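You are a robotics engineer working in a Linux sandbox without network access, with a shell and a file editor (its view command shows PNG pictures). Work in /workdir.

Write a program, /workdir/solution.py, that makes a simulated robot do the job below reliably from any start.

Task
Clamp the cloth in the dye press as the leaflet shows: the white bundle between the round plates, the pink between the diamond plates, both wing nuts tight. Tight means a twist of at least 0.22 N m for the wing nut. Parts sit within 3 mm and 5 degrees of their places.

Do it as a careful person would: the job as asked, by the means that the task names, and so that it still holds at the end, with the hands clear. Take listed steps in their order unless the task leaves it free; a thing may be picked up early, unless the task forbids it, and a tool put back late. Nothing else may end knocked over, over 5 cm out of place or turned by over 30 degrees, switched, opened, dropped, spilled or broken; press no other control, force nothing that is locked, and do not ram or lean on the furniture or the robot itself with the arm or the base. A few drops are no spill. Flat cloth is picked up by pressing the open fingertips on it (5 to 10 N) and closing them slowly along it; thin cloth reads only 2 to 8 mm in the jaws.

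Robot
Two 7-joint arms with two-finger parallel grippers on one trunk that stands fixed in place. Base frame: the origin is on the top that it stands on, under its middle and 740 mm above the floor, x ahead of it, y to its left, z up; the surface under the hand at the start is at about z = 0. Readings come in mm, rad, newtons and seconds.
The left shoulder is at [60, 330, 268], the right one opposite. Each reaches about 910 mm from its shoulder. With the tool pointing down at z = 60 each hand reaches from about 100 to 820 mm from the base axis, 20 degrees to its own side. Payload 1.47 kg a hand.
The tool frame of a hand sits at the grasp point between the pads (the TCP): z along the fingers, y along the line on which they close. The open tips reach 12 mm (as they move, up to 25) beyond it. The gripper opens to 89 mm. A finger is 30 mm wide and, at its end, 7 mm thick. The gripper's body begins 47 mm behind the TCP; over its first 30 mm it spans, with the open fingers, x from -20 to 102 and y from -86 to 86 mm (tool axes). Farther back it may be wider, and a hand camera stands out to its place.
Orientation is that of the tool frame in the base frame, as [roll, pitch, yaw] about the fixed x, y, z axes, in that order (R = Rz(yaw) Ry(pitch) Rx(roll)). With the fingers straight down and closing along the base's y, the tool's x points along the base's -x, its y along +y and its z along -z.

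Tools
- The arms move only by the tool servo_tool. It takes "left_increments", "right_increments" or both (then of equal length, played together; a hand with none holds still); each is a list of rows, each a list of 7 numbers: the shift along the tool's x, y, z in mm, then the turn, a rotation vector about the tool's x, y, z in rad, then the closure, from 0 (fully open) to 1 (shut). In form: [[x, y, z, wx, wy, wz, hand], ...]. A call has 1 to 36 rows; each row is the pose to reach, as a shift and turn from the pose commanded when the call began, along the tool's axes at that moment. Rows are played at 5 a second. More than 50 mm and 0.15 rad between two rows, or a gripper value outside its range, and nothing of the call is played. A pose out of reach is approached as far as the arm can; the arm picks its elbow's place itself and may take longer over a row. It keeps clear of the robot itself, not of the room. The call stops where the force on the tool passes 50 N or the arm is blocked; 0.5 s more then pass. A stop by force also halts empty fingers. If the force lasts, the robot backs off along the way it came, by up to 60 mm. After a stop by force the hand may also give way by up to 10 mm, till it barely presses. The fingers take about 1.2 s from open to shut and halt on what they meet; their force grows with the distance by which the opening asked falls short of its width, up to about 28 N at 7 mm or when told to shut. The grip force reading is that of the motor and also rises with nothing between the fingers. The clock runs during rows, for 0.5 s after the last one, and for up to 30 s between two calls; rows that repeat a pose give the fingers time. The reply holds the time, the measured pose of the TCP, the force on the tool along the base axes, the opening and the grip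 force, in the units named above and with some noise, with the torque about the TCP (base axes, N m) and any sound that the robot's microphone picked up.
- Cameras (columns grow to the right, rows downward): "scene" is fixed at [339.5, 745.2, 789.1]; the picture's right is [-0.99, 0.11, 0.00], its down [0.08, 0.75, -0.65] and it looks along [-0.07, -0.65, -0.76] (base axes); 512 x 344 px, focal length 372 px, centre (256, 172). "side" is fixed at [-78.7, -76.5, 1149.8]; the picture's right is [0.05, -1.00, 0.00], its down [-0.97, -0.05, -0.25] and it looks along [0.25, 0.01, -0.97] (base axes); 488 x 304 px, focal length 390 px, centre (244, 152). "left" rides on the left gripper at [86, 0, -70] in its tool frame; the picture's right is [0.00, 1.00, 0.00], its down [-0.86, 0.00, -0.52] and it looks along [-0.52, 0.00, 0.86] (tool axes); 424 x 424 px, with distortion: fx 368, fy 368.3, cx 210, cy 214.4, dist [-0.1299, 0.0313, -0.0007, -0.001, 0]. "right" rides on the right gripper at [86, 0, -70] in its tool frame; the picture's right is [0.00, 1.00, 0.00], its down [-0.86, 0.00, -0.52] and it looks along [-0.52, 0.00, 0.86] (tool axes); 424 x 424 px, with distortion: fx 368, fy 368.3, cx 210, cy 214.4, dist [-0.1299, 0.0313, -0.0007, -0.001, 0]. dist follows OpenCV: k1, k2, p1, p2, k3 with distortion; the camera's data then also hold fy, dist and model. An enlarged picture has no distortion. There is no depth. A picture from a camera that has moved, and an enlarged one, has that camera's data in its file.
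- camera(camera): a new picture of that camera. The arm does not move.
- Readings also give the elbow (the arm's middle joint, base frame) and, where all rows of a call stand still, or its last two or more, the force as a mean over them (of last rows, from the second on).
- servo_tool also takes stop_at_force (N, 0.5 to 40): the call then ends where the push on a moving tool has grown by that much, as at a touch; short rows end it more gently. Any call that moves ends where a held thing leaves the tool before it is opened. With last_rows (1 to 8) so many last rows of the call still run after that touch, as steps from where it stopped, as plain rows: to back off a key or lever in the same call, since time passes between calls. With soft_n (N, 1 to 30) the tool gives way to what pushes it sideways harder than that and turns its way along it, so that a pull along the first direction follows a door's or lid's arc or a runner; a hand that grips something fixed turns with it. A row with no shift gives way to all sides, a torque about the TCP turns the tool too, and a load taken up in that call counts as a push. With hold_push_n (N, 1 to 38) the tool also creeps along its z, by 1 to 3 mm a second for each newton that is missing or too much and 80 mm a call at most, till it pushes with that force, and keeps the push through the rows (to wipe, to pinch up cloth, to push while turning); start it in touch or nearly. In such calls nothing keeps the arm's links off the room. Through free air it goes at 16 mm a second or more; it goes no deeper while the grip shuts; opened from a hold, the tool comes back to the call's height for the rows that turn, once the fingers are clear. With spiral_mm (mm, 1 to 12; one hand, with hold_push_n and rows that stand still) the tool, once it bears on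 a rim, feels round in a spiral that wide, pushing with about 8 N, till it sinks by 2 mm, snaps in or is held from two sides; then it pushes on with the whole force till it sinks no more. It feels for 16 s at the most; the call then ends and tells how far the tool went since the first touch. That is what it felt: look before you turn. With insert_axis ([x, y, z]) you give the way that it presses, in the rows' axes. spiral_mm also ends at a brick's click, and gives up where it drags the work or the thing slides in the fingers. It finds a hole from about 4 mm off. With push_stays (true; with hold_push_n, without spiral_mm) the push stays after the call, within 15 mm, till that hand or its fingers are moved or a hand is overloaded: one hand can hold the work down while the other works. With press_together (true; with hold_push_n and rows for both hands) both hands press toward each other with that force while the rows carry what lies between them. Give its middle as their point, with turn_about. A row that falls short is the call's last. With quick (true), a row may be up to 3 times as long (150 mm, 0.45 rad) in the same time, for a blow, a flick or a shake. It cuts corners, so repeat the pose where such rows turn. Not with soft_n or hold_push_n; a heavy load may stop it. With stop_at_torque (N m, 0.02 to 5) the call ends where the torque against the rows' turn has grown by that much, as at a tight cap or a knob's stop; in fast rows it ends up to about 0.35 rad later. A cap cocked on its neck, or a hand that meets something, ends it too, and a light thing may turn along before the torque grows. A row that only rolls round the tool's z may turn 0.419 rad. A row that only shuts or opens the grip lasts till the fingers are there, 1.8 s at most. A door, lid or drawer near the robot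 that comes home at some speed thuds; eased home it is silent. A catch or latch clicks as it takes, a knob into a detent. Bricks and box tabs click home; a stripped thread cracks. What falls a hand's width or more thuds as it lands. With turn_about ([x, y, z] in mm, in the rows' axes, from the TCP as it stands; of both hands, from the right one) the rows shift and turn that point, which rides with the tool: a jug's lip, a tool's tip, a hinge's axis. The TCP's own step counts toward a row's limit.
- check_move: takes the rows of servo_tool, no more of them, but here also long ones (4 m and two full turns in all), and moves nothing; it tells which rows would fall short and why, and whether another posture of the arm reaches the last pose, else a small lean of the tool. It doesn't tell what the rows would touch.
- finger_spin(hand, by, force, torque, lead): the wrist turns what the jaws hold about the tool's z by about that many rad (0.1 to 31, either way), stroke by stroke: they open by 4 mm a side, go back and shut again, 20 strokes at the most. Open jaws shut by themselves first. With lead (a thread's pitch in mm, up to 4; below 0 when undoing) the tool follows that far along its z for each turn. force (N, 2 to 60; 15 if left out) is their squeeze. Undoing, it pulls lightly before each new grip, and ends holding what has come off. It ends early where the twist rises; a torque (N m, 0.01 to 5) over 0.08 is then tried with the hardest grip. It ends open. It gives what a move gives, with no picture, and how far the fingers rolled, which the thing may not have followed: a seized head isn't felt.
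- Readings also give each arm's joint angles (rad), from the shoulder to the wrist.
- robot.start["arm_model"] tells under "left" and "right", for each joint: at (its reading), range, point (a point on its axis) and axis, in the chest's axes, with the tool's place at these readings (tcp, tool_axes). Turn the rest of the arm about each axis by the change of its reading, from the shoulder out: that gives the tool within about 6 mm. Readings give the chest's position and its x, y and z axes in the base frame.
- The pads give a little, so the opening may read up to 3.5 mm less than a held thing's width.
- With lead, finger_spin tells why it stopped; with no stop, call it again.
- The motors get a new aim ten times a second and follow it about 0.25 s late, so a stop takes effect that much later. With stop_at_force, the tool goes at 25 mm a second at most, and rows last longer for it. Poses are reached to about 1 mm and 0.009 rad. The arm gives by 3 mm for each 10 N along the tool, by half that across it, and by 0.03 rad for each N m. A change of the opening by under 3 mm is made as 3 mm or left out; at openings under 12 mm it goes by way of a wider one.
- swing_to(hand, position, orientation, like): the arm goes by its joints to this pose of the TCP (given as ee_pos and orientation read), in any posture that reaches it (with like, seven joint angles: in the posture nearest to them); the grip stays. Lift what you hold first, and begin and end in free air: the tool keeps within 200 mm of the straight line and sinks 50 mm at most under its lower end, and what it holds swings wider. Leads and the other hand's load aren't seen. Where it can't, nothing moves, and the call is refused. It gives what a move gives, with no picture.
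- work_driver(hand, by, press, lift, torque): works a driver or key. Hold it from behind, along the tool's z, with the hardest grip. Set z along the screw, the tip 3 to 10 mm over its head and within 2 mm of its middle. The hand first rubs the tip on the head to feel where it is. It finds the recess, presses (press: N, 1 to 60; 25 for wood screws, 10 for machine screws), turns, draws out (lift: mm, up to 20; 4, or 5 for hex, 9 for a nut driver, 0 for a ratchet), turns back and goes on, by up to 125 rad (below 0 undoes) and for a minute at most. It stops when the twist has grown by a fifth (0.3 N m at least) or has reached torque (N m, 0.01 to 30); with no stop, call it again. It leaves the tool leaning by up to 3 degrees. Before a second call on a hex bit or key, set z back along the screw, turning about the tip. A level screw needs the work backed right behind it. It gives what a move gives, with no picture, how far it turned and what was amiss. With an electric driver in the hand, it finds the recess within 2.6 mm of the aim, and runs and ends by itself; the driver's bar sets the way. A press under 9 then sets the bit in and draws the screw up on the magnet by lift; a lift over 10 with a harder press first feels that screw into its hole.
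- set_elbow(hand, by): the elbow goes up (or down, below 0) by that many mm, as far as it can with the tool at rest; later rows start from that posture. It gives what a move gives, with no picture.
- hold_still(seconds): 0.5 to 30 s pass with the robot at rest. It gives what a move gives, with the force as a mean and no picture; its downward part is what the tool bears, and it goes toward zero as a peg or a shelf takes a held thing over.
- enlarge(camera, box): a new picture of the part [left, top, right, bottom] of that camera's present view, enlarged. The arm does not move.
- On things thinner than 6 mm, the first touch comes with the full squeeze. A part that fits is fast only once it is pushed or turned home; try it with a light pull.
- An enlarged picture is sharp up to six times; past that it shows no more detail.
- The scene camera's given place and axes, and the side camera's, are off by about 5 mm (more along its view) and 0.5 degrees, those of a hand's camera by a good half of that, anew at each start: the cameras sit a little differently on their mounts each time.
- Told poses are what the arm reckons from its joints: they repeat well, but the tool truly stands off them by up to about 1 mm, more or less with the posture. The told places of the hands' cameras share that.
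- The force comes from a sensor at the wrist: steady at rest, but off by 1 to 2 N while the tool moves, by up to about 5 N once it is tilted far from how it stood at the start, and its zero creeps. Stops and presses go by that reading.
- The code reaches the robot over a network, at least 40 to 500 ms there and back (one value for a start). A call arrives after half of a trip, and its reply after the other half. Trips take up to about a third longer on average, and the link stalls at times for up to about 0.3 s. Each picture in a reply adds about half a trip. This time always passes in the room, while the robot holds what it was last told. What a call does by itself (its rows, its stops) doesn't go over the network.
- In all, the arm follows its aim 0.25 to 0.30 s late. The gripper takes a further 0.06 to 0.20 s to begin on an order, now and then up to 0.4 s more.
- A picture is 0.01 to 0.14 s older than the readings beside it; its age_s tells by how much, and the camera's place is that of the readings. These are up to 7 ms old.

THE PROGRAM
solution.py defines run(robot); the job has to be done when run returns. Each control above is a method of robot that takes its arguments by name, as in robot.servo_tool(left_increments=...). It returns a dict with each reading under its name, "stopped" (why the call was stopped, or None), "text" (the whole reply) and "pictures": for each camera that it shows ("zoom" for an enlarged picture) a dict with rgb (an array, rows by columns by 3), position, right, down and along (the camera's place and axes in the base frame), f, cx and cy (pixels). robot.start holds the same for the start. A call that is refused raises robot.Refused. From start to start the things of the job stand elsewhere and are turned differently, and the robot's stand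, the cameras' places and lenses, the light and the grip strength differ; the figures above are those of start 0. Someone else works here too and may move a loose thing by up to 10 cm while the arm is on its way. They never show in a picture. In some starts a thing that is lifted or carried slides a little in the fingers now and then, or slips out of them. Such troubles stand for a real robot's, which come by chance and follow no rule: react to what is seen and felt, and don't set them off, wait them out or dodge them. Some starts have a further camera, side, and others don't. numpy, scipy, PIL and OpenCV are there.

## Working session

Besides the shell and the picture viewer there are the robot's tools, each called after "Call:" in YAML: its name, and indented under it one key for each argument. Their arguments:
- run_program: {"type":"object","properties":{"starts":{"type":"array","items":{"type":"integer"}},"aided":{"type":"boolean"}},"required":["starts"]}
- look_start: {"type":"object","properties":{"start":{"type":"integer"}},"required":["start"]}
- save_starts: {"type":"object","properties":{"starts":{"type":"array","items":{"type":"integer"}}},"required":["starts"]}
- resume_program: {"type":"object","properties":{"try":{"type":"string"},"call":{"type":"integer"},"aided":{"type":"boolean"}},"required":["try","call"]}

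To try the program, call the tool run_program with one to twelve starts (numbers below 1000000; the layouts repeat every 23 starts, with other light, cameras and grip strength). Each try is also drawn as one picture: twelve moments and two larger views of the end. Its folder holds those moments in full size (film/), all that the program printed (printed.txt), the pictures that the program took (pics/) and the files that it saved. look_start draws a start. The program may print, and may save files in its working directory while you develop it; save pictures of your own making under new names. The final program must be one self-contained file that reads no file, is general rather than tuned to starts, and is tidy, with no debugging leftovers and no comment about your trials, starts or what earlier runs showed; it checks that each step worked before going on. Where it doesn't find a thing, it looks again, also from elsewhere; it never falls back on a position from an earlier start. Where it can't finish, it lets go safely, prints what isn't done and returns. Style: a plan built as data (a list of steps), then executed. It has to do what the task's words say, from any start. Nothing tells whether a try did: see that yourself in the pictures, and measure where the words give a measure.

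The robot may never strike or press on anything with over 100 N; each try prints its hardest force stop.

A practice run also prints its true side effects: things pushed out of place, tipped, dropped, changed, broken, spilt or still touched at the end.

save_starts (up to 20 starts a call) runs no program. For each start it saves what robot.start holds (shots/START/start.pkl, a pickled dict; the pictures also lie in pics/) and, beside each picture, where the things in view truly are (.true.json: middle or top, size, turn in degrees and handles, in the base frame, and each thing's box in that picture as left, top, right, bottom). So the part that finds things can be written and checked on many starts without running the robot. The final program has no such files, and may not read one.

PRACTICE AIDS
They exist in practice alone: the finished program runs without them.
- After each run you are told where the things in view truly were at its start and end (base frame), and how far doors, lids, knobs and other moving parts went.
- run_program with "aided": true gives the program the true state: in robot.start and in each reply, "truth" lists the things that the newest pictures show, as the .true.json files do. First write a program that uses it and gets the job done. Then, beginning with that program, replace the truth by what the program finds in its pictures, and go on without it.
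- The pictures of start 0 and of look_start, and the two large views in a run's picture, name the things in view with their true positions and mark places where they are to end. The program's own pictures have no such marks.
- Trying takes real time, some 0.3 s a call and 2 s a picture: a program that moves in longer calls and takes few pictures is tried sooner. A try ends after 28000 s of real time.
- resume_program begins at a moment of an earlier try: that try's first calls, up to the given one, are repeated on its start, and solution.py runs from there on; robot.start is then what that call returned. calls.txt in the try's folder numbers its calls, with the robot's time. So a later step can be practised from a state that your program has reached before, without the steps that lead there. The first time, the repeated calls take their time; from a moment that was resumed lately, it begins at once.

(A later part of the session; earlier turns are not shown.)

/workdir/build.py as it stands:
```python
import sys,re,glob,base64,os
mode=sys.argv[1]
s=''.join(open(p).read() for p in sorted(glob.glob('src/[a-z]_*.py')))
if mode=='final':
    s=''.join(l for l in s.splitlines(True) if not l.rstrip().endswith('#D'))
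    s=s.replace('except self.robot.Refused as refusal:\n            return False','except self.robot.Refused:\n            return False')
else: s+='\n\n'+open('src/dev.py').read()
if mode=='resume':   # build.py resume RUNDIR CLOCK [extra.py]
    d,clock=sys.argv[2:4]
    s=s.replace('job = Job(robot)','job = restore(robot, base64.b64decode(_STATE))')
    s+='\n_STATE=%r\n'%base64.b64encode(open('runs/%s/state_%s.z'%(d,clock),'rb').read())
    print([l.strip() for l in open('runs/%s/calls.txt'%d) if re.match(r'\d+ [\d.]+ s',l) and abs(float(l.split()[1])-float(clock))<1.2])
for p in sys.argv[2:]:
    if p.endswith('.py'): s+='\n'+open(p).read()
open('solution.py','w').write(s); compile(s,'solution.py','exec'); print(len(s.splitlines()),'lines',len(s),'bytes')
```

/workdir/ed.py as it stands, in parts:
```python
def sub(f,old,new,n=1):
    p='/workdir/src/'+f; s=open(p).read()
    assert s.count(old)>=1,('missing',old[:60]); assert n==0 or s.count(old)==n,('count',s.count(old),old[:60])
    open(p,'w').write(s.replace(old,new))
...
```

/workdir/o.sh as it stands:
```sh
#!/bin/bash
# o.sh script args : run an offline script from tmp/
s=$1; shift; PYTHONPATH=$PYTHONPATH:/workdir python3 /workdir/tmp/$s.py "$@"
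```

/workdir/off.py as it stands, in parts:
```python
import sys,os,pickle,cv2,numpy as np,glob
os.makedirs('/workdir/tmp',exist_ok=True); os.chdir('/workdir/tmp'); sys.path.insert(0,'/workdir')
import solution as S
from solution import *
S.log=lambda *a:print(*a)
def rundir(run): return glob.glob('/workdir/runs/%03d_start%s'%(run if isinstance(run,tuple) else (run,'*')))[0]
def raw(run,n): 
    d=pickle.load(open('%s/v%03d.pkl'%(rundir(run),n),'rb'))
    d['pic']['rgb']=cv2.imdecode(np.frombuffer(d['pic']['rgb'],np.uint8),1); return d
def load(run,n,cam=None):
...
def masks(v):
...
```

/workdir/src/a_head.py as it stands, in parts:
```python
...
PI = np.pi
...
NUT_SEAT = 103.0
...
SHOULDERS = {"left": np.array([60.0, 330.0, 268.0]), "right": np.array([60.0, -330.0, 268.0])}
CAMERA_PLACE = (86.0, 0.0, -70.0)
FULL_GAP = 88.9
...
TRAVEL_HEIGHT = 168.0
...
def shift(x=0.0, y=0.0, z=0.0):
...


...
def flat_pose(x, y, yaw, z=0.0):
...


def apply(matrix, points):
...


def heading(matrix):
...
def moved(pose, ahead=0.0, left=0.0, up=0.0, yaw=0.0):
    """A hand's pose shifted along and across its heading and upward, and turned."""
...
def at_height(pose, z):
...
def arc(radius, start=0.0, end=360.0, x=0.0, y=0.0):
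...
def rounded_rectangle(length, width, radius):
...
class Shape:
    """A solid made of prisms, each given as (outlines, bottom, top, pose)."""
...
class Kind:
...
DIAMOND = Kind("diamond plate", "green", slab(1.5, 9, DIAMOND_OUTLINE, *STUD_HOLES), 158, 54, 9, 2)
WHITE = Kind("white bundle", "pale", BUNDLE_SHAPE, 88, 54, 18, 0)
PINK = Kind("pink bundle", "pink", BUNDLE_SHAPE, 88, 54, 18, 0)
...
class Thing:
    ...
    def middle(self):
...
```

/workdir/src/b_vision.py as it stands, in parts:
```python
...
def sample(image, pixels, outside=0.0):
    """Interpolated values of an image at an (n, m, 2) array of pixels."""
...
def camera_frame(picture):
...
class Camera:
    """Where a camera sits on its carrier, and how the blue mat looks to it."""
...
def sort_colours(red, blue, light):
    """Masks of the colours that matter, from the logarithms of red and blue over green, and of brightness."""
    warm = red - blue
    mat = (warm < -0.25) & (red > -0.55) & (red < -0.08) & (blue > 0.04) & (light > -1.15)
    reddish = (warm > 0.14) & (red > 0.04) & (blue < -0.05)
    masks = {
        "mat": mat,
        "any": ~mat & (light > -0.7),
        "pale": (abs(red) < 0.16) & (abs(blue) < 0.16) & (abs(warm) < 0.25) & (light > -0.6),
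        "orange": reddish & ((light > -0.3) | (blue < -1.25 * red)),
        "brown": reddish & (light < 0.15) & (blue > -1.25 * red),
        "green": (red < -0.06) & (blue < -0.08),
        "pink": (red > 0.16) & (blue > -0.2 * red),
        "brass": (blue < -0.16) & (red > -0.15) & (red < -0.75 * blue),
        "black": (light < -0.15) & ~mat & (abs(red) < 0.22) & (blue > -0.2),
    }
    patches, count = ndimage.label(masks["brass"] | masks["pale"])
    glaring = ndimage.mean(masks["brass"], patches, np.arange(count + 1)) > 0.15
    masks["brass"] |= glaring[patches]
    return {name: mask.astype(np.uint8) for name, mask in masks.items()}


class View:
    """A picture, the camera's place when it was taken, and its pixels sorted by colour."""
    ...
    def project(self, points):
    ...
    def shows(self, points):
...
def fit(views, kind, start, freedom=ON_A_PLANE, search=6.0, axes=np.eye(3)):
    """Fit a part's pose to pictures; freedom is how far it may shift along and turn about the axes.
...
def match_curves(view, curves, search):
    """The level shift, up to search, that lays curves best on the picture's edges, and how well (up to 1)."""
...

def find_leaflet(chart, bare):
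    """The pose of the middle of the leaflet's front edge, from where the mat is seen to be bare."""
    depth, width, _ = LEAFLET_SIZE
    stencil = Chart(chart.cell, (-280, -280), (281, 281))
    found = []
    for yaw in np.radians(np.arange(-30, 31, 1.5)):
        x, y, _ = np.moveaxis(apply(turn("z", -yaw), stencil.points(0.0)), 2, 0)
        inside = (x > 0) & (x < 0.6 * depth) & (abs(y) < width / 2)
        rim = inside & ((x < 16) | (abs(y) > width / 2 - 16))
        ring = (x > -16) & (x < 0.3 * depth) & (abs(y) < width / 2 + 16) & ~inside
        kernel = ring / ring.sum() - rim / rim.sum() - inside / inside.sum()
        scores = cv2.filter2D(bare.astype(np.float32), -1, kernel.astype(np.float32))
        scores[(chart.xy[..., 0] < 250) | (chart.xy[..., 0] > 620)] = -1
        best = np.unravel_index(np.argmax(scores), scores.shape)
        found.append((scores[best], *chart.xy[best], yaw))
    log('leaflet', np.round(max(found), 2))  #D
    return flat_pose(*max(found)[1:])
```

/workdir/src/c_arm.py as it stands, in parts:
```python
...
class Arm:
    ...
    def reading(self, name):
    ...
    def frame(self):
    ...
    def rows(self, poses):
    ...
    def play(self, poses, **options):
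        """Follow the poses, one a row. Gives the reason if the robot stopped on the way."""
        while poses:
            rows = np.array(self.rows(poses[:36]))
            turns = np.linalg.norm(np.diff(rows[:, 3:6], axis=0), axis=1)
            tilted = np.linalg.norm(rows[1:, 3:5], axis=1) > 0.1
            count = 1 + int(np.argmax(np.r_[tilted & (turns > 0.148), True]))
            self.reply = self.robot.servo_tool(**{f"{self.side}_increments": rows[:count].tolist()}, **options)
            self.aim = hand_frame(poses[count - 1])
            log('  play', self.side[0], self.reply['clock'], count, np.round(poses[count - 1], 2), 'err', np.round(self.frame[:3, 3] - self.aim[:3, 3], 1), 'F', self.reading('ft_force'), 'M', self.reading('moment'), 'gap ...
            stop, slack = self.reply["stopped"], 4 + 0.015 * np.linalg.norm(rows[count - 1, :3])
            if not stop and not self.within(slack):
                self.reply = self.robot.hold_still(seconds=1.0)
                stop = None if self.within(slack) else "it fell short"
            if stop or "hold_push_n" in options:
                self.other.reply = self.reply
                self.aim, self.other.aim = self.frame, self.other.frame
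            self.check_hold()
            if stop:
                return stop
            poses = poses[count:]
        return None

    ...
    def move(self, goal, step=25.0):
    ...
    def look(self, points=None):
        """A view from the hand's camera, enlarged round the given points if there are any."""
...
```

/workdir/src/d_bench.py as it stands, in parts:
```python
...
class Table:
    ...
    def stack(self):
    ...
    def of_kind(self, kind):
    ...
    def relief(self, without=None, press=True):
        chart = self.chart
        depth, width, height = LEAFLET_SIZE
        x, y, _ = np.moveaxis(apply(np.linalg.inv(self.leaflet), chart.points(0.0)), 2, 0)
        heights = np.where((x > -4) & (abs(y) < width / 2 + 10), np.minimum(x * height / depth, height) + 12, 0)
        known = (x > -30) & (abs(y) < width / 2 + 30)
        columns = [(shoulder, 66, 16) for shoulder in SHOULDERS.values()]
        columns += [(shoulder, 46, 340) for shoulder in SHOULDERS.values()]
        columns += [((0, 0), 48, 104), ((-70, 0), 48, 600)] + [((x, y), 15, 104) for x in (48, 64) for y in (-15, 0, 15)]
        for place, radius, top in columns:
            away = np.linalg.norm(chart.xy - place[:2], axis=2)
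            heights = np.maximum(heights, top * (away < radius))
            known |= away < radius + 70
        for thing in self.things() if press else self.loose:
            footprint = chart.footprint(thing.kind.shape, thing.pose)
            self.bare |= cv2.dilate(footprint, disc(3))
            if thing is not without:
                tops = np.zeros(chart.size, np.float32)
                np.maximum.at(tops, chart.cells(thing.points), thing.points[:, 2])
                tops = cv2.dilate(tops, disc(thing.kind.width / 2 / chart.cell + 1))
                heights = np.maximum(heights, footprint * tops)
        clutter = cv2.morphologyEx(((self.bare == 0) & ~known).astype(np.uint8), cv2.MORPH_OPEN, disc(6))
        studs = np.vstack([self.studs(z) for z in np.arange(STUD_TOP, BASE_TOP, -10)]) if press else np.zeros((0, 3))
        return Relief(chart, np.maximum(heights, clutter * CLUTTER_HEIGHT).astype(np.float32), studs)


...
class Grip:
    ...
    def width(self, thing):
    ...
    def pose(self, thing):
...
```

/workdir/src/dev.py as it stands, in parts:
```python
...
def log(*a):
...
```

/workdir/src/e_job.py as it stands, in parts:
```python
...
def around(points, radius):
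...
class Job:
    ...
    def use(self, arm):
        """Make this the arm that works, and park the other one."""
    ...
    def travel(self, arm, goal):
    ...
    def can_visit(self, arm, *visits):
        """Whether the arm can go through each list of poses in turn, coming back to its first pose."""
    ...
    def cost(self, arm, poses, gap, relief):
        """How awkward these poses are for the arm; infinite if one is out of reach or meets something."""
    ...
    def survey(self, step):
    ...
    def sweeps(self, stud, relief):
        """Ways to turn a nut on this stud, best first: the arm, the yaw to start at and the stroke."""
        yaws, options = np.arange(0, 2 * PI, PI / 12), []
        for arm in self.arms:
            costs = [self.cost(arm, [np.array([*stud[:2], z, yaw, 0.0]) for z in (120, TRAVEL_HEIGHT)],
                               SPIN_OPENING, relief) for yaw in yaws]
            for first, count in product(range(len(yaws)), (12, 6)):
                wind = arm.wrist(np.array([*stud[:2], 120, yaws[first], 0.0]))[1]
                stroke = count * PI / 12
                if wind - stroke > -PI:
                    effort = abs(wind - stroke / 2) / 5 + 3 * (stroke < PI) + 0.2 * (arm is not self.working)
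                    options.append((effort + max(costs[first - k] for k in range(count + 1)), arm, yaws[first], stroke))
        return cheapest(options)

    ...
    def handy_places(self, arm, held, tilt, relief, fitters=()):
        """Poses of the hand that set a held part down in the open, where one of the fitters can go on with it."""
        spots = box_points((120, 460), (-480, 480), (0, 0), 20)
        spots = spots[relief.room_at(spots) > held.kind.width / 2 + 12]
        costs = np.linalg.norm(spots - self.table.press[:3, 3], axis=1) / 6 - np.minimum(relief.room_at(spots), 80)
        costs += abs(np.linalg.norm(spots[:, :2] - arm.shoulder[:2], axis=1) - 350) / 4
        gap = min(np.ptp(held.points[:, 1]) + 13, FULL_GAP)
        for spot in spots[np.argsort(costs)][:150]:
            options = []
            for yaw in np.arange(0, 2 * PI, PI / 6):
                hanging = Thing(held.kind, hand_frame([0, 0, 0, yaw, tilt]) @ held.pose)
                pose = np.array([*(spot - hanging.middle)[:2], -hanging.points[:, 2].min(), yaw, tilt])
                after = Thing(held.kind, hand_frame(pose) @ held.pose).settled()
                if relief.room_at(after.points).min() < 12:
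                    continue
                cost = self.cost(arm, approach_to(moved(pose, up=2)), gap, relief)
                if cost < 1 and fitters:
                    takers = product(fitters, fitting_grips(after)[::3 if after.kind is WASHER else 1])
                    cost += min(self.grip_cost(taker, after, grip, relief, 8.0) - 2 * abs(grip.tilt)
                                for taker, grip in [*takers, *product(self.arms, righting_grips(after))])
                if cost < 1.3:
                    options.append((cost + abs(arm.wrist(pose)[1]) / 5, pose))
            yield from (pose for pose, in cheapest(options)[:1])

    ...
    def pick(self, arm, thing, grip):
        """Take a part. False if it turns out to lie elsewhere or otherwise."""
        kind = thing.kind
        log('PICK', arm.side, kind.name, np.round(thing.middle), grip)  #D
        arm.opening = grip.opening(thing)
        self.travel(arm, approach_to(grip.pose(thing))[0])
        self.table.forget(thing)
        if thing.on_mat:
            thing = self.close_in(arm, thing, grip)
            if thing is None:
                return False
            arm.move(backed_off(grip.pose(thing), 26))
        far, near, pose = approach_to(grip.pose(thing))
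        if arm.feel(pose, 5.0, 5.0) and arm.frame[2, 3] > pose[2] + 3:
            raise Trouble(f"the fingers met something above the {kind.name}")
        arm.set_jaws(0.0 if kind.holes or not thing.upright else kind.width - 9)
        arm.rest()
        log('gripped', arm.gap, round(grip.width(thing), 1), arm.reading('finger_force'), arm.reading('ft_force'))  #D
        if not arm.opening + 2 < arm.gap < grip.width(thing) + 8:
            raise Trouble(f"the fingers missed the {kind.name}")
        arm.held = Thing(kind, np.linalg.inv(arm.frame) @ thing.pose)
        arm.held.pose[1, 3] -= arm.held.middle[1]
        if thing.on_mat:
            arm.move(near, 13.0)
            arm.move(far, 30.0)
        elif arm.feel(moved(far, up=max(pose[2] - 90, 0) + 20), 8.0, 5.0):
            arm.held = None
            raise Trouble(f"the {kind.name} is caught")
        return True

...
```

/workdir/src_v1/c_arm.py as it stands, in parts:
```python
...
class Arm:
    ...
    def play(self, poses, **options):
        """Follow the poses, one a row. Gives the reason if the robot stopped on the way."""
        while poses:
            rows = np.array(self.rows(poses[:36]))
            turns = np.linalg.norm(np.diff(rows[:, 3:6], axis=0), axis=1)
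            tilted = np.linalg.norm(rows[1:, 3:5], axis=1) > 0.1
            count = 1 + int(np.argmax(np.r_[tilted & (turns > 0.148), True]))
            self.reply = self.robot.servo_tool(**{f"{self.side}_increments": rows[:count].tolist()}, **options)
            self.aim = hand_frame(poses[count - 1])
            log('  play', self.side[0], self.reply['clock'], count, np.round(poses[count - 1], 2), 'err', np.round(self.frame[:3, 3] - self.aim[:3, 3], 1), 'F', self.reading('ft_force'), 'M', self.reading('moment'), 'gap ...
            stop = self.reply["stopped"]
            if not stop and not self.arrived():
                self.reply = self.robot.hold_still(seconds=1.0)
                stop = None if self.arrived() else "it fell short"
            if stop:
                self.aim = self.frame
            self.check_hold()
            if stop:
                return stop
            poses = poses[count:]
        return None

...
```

View /workdir/my/s1.png

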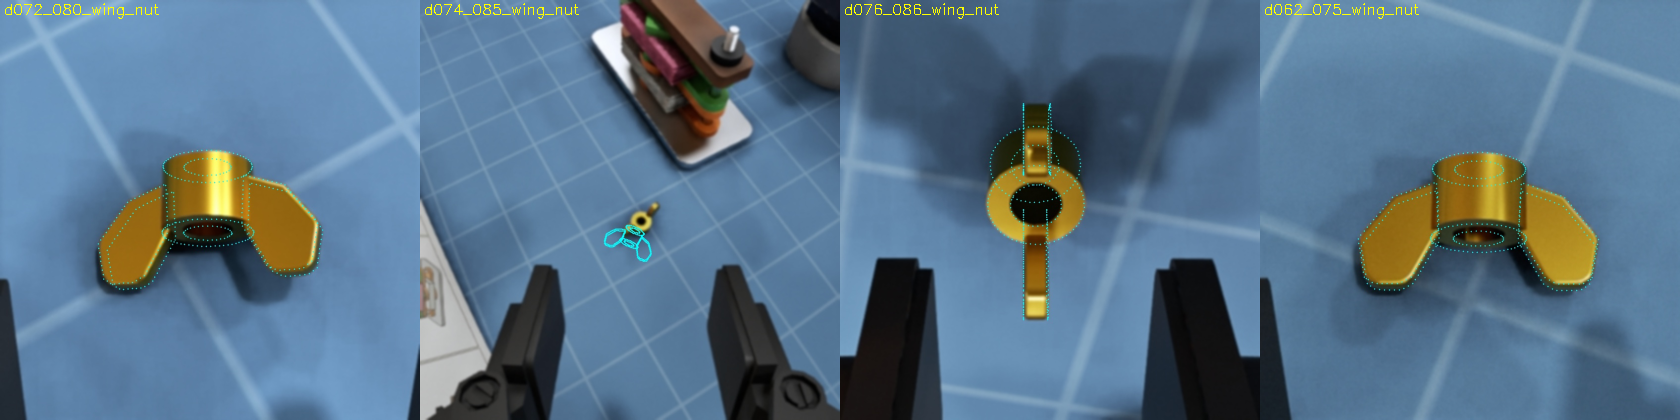

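```bash
cd /workdir
ls shots/0 shots/0/pics; python3 - <<'E'
import json,glob
d=json.load(open(glob.glob('/workdir/shots/0/pics/*scene.true.json')[0]))
print(str(d)[:600]); print([t for t in (d if isinstance(d,list) else d['things']) if 'leaf' in t['name'] or 'nut' in t['name']])
E
grep leaflet runs/016_start23/log.txt; cat > tmp/tri2.py <<'E'
from off import *
ims=[]
K=Kind('p','black',Shape(2,((rounded_rectangle(100,50,7)+[-50,0],),-0.5,0,np.eye(4))),100,50,1,0)
vs=[load((13,12),n) for n in (57,60,61,58)]
best=[]
S.log=lambda *a:None; S.draw=lambda *a:None
G=[[cv2.Sobel(v.rgb,-1,*o,scale=1/8) for o in ((1,0),(0,1))] for v in vs]
def score(x,w,z,y=0):
    o=np.vstack([np.linspace((x-40,-w),(x-7,-w),20),arc(7,-90,0,x-7,-w+7)[1:-1],np.linspace((x,-w+7),(x,w-7),25),arc(7,0,90,x-7,w-7)[1:-1],np.linspace((x-7,w),(x-40,w),20)])
    P=np.c_[o+[0,y],np.full(len(o),z)]; s=0
    for v,(gx,gy) in list(zip(vs,G))[:3]:
        p=v.project(P); t=np.gradient(p,axis=0); n=t[:,::-1]*[1,-1]/np.linalg.norm(t,axis=1,keepdims=True)
        a=np.linalg.norm(sample(gx,p[None])[0]*n[:,:1]+sample(gy,p[None])[0]*n[:,1:],axis=1); s+=(a/(a+8)).mean()
    return s,P
r=sorted(((score(x,w,z,y)[0],x,w,z,y) for x in range(70,82) for w in range(21,29) for z in range(90,112,2) for y in (-1,0,1)),reverse=True)
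print(r[:6]); P=score(*r[0][1:])[1]
for v in vs:
    im=(255*(v.d['pic']['rgb'][...,::-1]/255.)**0.6).astype(np.uint8).copy()
    for u in v.project(P): cv2.circle(im,tuple(np.round(u).astype(int).tolist()),0,(0,255,255),-1)
    ims.append(im)
cv2.imwrite('/workdir/my/s1.png',np.hstack(ims))
E
./o.sh tri2
```

```text
shots/0:
pics
start.pkl

shots/0/pics:
000_left.json
000_left.png
000_left.true.json
000_right.json
000_right.png
000_right.true.json
000_scene.json
000_scene.png
000_scene.true.json
000_side.json
000_side.png
000_side.true.json
{'time_s': 0.0, 'things': [{'name': 'dye press base', 'centre': [158.0, -34.0, 59.0], 'size': [190.0, 80.0, 118.0], 'yaw': -1.0, 'tilt': 0, 'foot_top_z': [0.0, 118.0], 'box': [256, 112, 322, 155]}, {'name': 'round plate', 'centre': [160.0, 230.0, 5.0], 'size': [158.0, 52.0, 9.0], 'yaw': -86.0, 'tilt': 0, 'foot_top_z': [0.0, 9.0], 'box': [293, 191, 317, 245]}, {'name': 'white cloth bundle', 'centre': [367.0, 402.0, 9.0], 'size': [88.0, 54.0, 18.0], 'yaw': 84.0, 'tilt': 0, 'foot_top_z': [0.0, 18.0], 'box': [212, 269, 239, 312]}, {'name': 'round plate', 'centre': [325.0, 234.0, 5.0], 'size': [158
[{'name': 'wing nut', 'centre': [345.0, 73.0, 10.0], 'size': [39.0, 16.0, 20.0], 'yaw': 13.0, 'tilt': 0, 'foot_top_z': [0.0, 20.0], 'box': [221, 170, 234, 179]}, {'name': 'wing nut', 'centre': [233.0, 87.0, 8.0], 'size': [39.0, 16.0, 20.0], 'yaw': 45.0, 'tilt': 90, 'foot_top_z': [0.0, 16.0], 'box': [262, 170, 273, 180]}, {'name': 'leaflet', 'centre': [595.0, 24.0, 133.0], 'size': [420.0, 193.0, 265.0], 'yaw': -89.0, 'tilt': 0, 'foot_top_z': [0.0, 265.0], 'box': [66, 47, 173, 239]}]
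leaflet [  0.92 500.    24.     0.03]
[(np.float64(2.172173862076619), 73, 26, 108, 0), (np.float64(2.108967906430795), 74, 27, 104, 0), (np.float64(2.090912085872121), 73, 27, 106, 0), (np.float64(2.062727463441365), 73, 26, 108, 1), (np.float64(2.039032736086269), 73, 26, 106, 1), (np.float64(2.0323713276758584), 73, 26, 106, 0)]
```

View /workdir/my/s1.png

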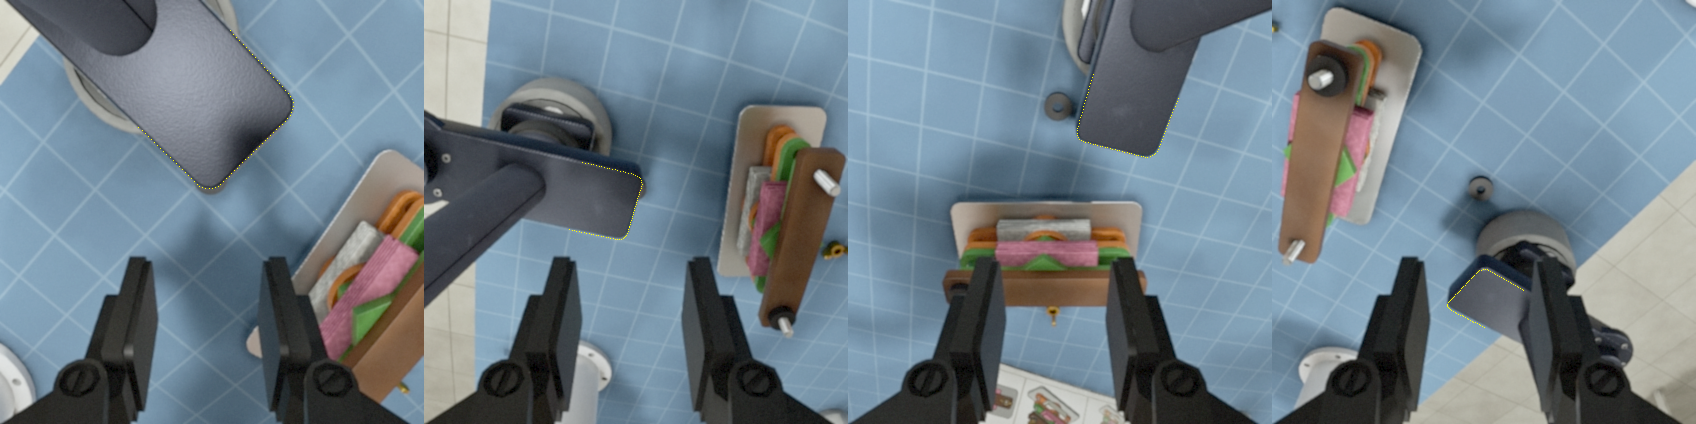

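```bash
cd /workdir; cat > tmp/tri3.py <<'E'
from off import *
ims=[]
for n in (0,1,2):
    d=pickle.load(open('/workdir/shots/%d/start.pkl'%n,'rb')); p=d['pictures']['scene']; v=View(p,Camera(camera_frame(p)))
    im=cv2.resize(np.asarray(p['rgb'])[...,::-1],None,fx=3,fy=3,interpolation=cv2.INTER_CUBIC)
    for x in (-100,-50,0,50):
        for z in range(108,600,50):
            u=v.project(np.array([[x,0,z]],float))[0]*3+1; cv2.circle(im,tuple(np.round(u).astype(int).tolist()),2,(0,255,255) if x else (0,0,255),-1)
    u=int(v.project(np.array([[0.,0,108]]))[0,0]*3); print(np.round(p['position']))
    im=np.pad(im,((0,0),(300,300),(0,0)))
    ims.append(im[:520,u+50:u+550])
cv2.imwrite('/workdir/my/s1.png',np.hstack(ims))
E
./o.sh tri3
```

```text
[340. 745. 789.]
[182. 883. 480.]
[-176.  569.  918.]
```

View /workdir/my/s1.png

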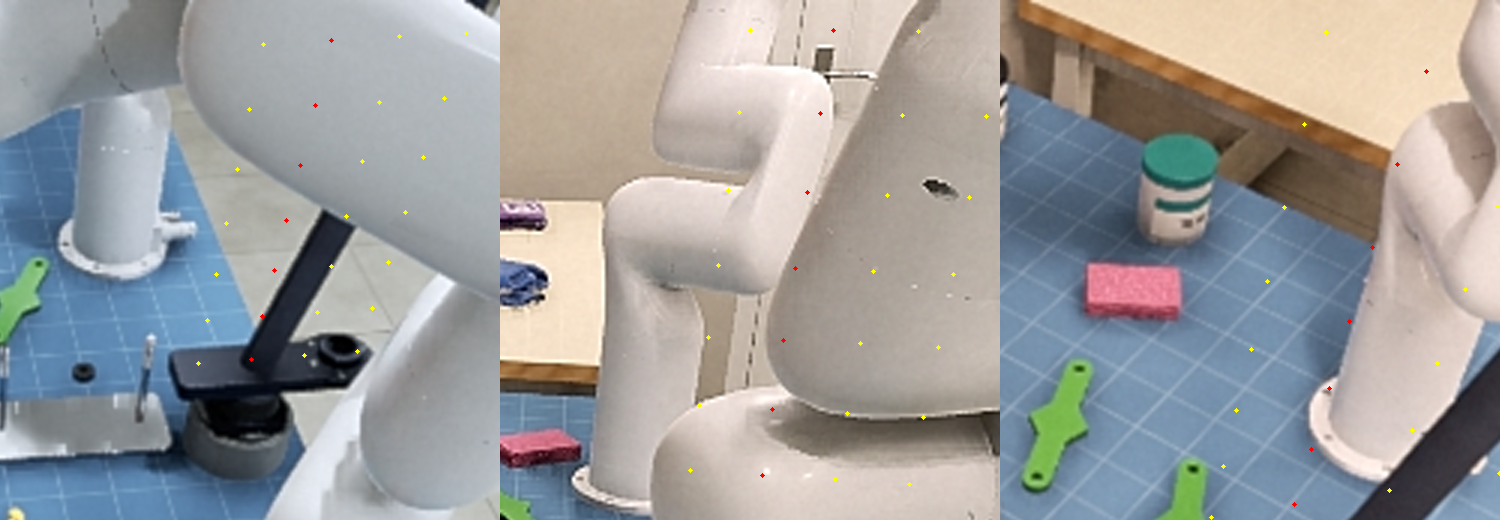

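```bash
cd /workdir; cat > tmp/e1.py <<'E'
from ed import *
sub('d_bench.py',"columns += [((0, 0), 48, 104), ((-70, 0), 48, 600)] + [((x, y), 15, 104) for x in (48, 64) for y in (-15, 0, 15)]",
"""columns += [((0, 0), 48, 80), ((-10, 0), 18, 600), ((-70, 0), 48, 600)]
        heights[(abs(chart.xy) < (73, 26)).all(2)] = POST_TOP""")
sub('a_head.py','CAMERA_PLACE =','POST_TOP = 108.0\nCAMERA_PLACE =')
sub('e_job.py','if cost < 1 and fitters:','if cost < 1.3 and fitters:')
sub('c_arm.py','''            stop, slack = self.reply["stopped"], 4 + 0.015 * np.linalg.norm(rows[count - 1, :3])
''','''            stop = self.reply["stopped"]
            slack = 4 + 0.015 * np.linalg.norm(rows[count - 1, :3]) + 0.4 * np.linalg.norm(self.reading("ft_force"))
''')
sub('e_job.py','''        if not arm.opening + 2 < arm.gap < grip.width(thing) + 8:''','''        if not max(arm.opening + 2, (grip.width(thing) - 6) * thing.on_mat) < arm.gap < grip.width(thing) + 8:''')
sub('e_job.py','for z in (120, TRAVEL_HEIGHT)]','for z in (NUT_SEAT + 27, TRAVEL_HEIGHT)]')
sub('a_head.py','WHITE = Kind("white bundle", "pale"','WHITE = Kind("white bundle", "grey"')
sub('b_vision.py','''        "pale": (abs(red) < 0.16) & (abs(blue) < 0.16) & (abs(warm) < 0.25) & (light > -0.6),
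''','''        "grey": (abs(red) < 0.16) & (abs(blue) < 0.16) & (abs(warm) < 0.25) & (light > -1.0),
''')
sub('b_vision.py','masks["brass"] | masks["pale"])','masks["brass"] | masks["grey"] & (light > -0.3))')
sub('../off.py','pale=','grey=')
sub('b_vision.py','''def find_leaflet(''','''def centred_on_edges(view, kind, pose, search):
    """A box-like part's pose, shifted so that all its visible edges match, whatever the colours beside them."""
    points = apply(pose, kind.shape.points)
    along = kind.shape.tangents @ pose[:3, :3].T
    facing = (np.cross(along, pose[:3, 2]) * (view.frame[:3, 3] - points)).sum(1) > 25
    visible = (facing | (kind.shape.points[:, 2] == kind.height)) & view.shows(points)
    offset, _ = match_curves(view, np.stack([points - along, points + along], 1)[visible], search)
    return shift(*offset) @ pose


def find_leaflet(''')
E
python3 tmp/e1.py; python3 build.py dev; cat > tmp/b2.py <<'E'
from off import *
import re
S.log=lambda *a:None
ims=[]
def draw(v,name,pts):
    p=v.project(pts); c=p.mean(0); r=np.ptp(p,axis=0).max()*0.62
    s=330/(2*r); M=np.array([[s,0,-s*(c[0]-r)],[0,s,-s*(c[1]-r)]])
    im=cv2.warpAffine(v.d['pic']['rgb'][...,::-1].copy(),M,(330,330),flags=cv2.INTER_CUBIC)
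    for u in p: cv2.circle(im,tuple(np.round(M@np.r_[u,1]).astype(int).tolist()),1,(255,0,0),-1)
    ims.append(im)
S.draw=draw
num=lambda s:[float(x) for x in re.findall(r'-?\d+\.?\d*',s)]
for r in ((14,4),(14,12),(16,11),(16,22),(16,6),(13,20)):
    for l in open(rundir(r)+'/log.txt'):
        if l.startswith('VIEW'): n=int(l.split()[1])
        if l.startswith('PRESS'): x,y,a=num(l)[:3]; P=flat_pose(x,y,np.radians(a))
        if l.startswith('INPLACE') and 'bundle' in l:
            k,z=(WHITE,20) if 'white' in l else (PINK,56); v=load(r,n)
            p,s=fit([v],k,P@shift(z=z),search=6); q=centred_on_edges(v,k,p,5)
            o=[np.linalg.inv(P)@m for m in (p,q)]
            print(r,n,k.name,'old',num(l)[:2],'fit',np.round(o[0][:2,3],1),round(np.degrees(heading(o[0])),1),'edges',np.round(o[1][:2,3],1),'world',np.round(q[:2,3]-P[:2,3],1))
ims=ims[::2][:10]
while len(ims)%5: ims.append(0*ims[0])
cv2.imwrite('/workdir/my/s1.png',np.vstack([np.hstack(ims[i:i+5]) for i in range(0,len(ims),5)]))
E
./o.sh b2
```

```text
1942 lines 97125 bytes
(14, 4) 19 white bundle old [-0.27, -0.06] fit [-0.4 -0.1] 0.1 edges [-3.2 -0.4] world [-2.4 -2.1]
(14, 4) 33 pink bundle old [0.36, -0.0] fit [0.5 0. ] -0.1 edges [3.5 0. ] world [2.9 1.9]
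(14, 12) 27 white bundle old [-0.97, -0.0] fit [-1.1 -0.1] -0.1 edges [-1.2 -0.2] world [ 0.5 -1.1]
(14, 12) 39 pink bundle old [1.59, 0.14] fit [2.2 0.2] -0.0 edges [4.2 0.2] world [-1.2  4. ]
(16, 11) 19 white bundle old [-3.56, 0.01] fit [-0.2  0. ] -0.1 edges [2.6 0. ] world [2.5 0.3]
(16, 11) 20 white bundle old [-3.5, 0.06] fit [0.1 0. ] -0.2 edges [2.5 0. ] world [2.4 0.4]
(16, 11) 22 white bundle old [-2.4, -0.47] fit [ 1.4 -0.5] -0.5 edges [ 4.  -0.6] world [ 4.1 -0.1]
(16, 11) 23 white bundle old [-2.69, -0.42] fit [ 0.9 -0.5] -0.3 edges [ 3.6 -0.6] world [ 3.6 -0.1]
(16, 11) 25 white bundle old [-3.34, -0.69] fit [ 0.3 -0.7] -0.6 edges [ 2.8 -0.8] world [ 2.9 -0.4]
(16, 22) 25 white bundle old [-1.78, -0.97] fit [-1.7 -1. ] -0.9 edges [ 0.1 -0.9] world [0.9 0.3]
(16, 22) 26 white bundle old [-1.96, -1.0] fit [-1.9 -1. ] -0.8 edges [-0.1 -0.9] world [0.9 0. ]
(16, 22) 28 white bundle old [-1.75, -0.68] fit [-1.7 -0.7] -0.1 edges [ 0.1 -0.6] world [0.6 0.2]
(16, 22) 29 white bundle old [-1.58, -0.7] fit [-1.6 -0.7] -0.1 edges [ 0.4 -0.7] world [0.6 0.5]
(16, 22) 41 pink bundle old [1.37, 0.28] fit [1.4 0.3] 0.6 edges [1.1 0.4] world [-0.6  1.1]
(16, 6) 29 white bundle old [-1.64, -0.16] fit [-1.6 -0.2] 0.1 edges [-1.8 -0.1] world [ 0.1 -1.8]
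(16, 6) 45 pink bundle old [1.5, -0.25] fit [ 1.5 -0.3] 0.7 edges [ 1.4 -0.4] world [0.4 1.3]
(13, 20) 24 white bundle old [0.12, 0.89] fit [-0.2  1.1] -0.0 edges [2.8 1.2] world [-0.7  2.9]
(13, 20) 32 white bundle old [-1.27, -0.61] fit [-1.3 -0.7] -0.2 edges [-1.6 -0.6] world [ 0.3 -1.7]
(13, 20) 50 pink bundle old [0.84, -0.22] fit [ 1.1 -0.2] -0.3 edges [ 4.  -0.1] world [0.8 3.9]
```

View /workdir/my/s1.png

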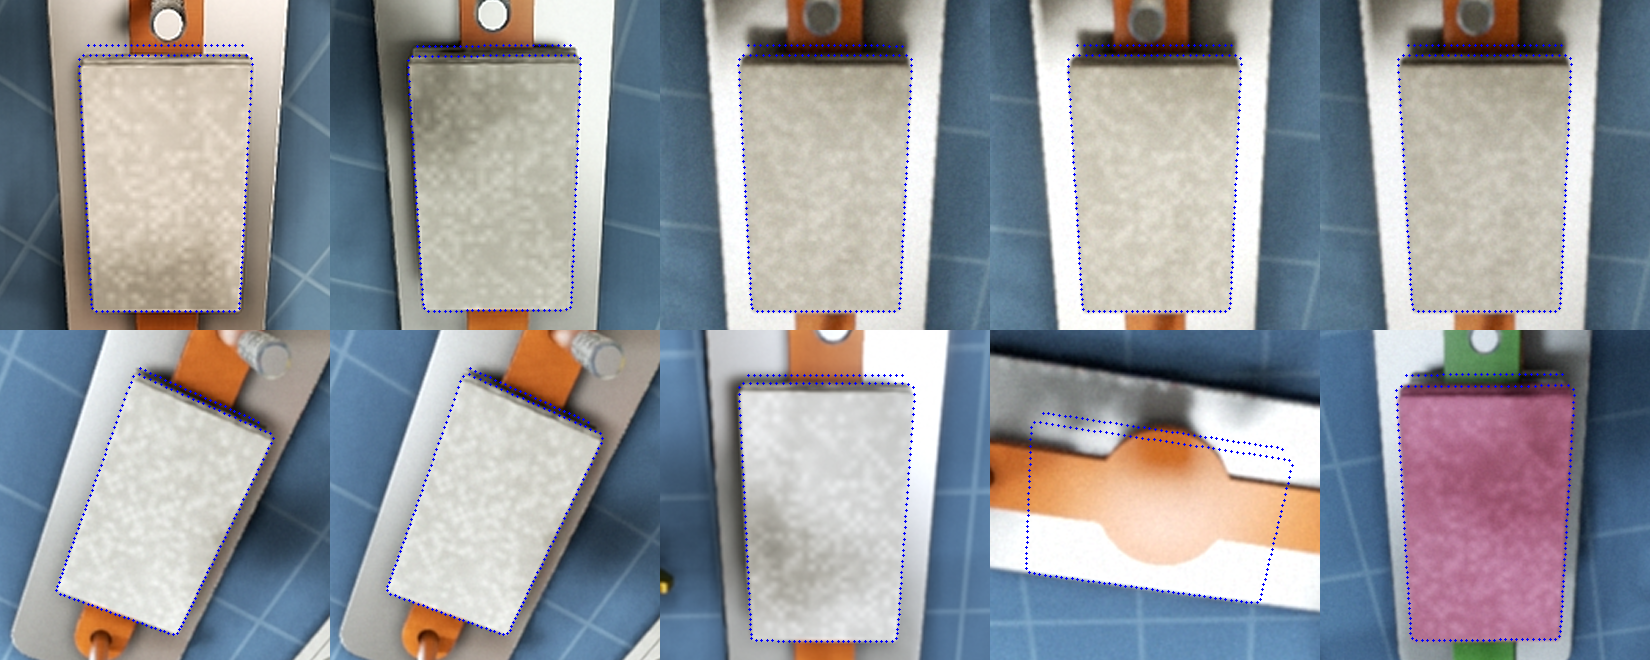

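```bash
cd /workdir; grep 'INPLACE white' runs/013_start20/log.txt; cat > tmp/x2.py <<'E'
def run(robot):
    job=Job(robot); job.survey(None)
    for kind in (PINK,WHITE):
        t=job.table.of_kind(kind)[0]
        arm=job.arms[0] if t.middle[1]>0 else job.arms[1]
        job.use(arm)
        for k in range(4):
            pose=np.array([*t.middle[:2],60,heading(t.pose)+k*PI/2,-0.3]); pose=moved(pose,ahead=-20)
            far=at_height(pose,170)
            if job.cost(arm,[pose,far],FULL_GAP,job.table.relief())<9 and job.can_visit(arm,[far,pose]):
                job.travel(arm,far); arm.move(pose); v=arm.look(around(t.points,5)); p,_=fit([v],kind,t.pose); log('POSE',kind.name,v.n,p[:2,3],heading(p)); arm.move(far)
E
python3 build.py dev tmp/x2.py
```

```text
INPLACE white bundle [0.12 0.89 0.  ] -0.0 0.89
INPLACE white bundle [-1.27 -0.61  0.  ] -0.3 1.96
1954 lines 97766 bytes
```

Call:
run_program:
  starts: [4]
  aided: true

```text
start 4: the program ran to its end; ended at 146 s after 81 calls; force stops 0; side effects: none; picture: runs/017_start4/film.png
truly, at the start (base frame, mm): dye press base middle [173.0, -23.0, 59.0], turned -146.0 degrees; round plate middle [204.0, 212.0, 5.0], turned -89.0 degrees; white cloth bundle middle [294.0, 321.0, 9.0], turned 178.0 degrees; round plate middle [354.0, 189.0, 5.0], turned -70.0 degrees; diamond plate middle [202.0, -237.0, 5.0], turned -104.0 degrees; pink cloth bundle middle [242.0, -395.0, 9.0], turned 134.0 degrees; diamond plate middle [307.0, -234.0, 5.0], turned -100.0 degrees; clamp bar middle [369.0, 6.0, 6.0], turned -92.0 degrees; thick washer middle [350.0, -119.0, 4.0], turned 74.0 degrees; thick washer middle [85.0, 130.0, 4.0], turned -155.0 degrees; wing nut middle [310.0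, 14.0, 8.0], turned 158.0 degrees; wing nut middle [310.0, -72.0, 10.0], turned 3.0 degrees; leaflet middle [566.0, 51.0, 133.0], turned -104.0 degrees; sealed dye tub middle [515.0, 380.0, 42.0], turned -101.0 degrees; sealed dye tub middle [515.0, -380.0, 42.0], turned -74.0 degrees
truly, at the end (base frame, mm): dye press base middle [173.0, -23.0, 59.0], turned -146.0 degrees; round plate middle [204.0, 212.0, 5.0], turned -89.0 degrees; white cloth bundle middle [294.0, 321.0, 9.0], turned 178.0 degrees; round plate middle [354.0, 189.0, 5.0], turned -70.0 degrees; diamond plate middle [202.0, -237.0, 5.0], turned -104.0 degrees; pink cloth bundle middle [242.0, -395.0, 9.0], turned 134.0 degrees; diamond plate middle [307.0, -234.0, 5.0], turned -100.0 degrees; clamp bar middle [369.0, 6.0, 6.0], turned -92.0 degrees; thick washer middle [350.0, -119.0, 4.0], turned 74.0 degrees; thick washer middle [85.0, 130.0, 4.0], turned -155.0 degrees; wing nut middle [310.0, 14.0, 8.0], turned 158.0 degrees; wing nut middle [310.0, -72.0, 10.0], turned 3.0 degrees; sealed dye tub middle [355.0, 550.0, 42.0], turned -110.0 degrees; sealed dye tub middle [515.0, 380.0, 42.0], turned -101.0 degrees; sealed dye tub middle [355.0, -550.0, 42.0], turned -83.0 degrees; sealed dye tub middle [605.0, 550.0, 42.0], turned -92.0 degrees
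```

```bash
cd /workdir; ls; ls runs tmp my | head -150; wc -l src/*
```

```text
build.py
cal0.py
cal1.py
col.py
dump.py
ed.py
lg.sh
lib0.py
m.py
meas.py
mont.py
my
o.sh
off.py
pics
runs
shots
solution.py
src
src_v1
start0
t0.py
tmp
my:
a.png
leaf.png
m1.png
s1.png
s2.png
scenes.png
sides.png

runs:
003_start7
004_start7
005_start7
006_start0
007_start7
008_start12
009_start12
010_start12
010_start14
010_start20
011_start12
011_start20
012_start14
012_start20
012_start4
012_start9
013_start12
013_start20
013_start4
014_start12
014_start4
015_start4
016_start11
016_start18
016_start22
016_start23
016_start30
016_start6
017_start4

tmp:
a.py
b1.py
b2.py
e1.py
m1.py
m2.py
n1.py
st.py
tri.py
tri2.py
tri3.py
w1.py
x1.py
x2.py
  244 src/a_head.py
  507 src/b_vision.py
  199 src/c_arm.py
  205 src/d_bench.py
   41 src/dev.py
  744 src/e_job.py
   11 src/t1.py
 1951 total
```

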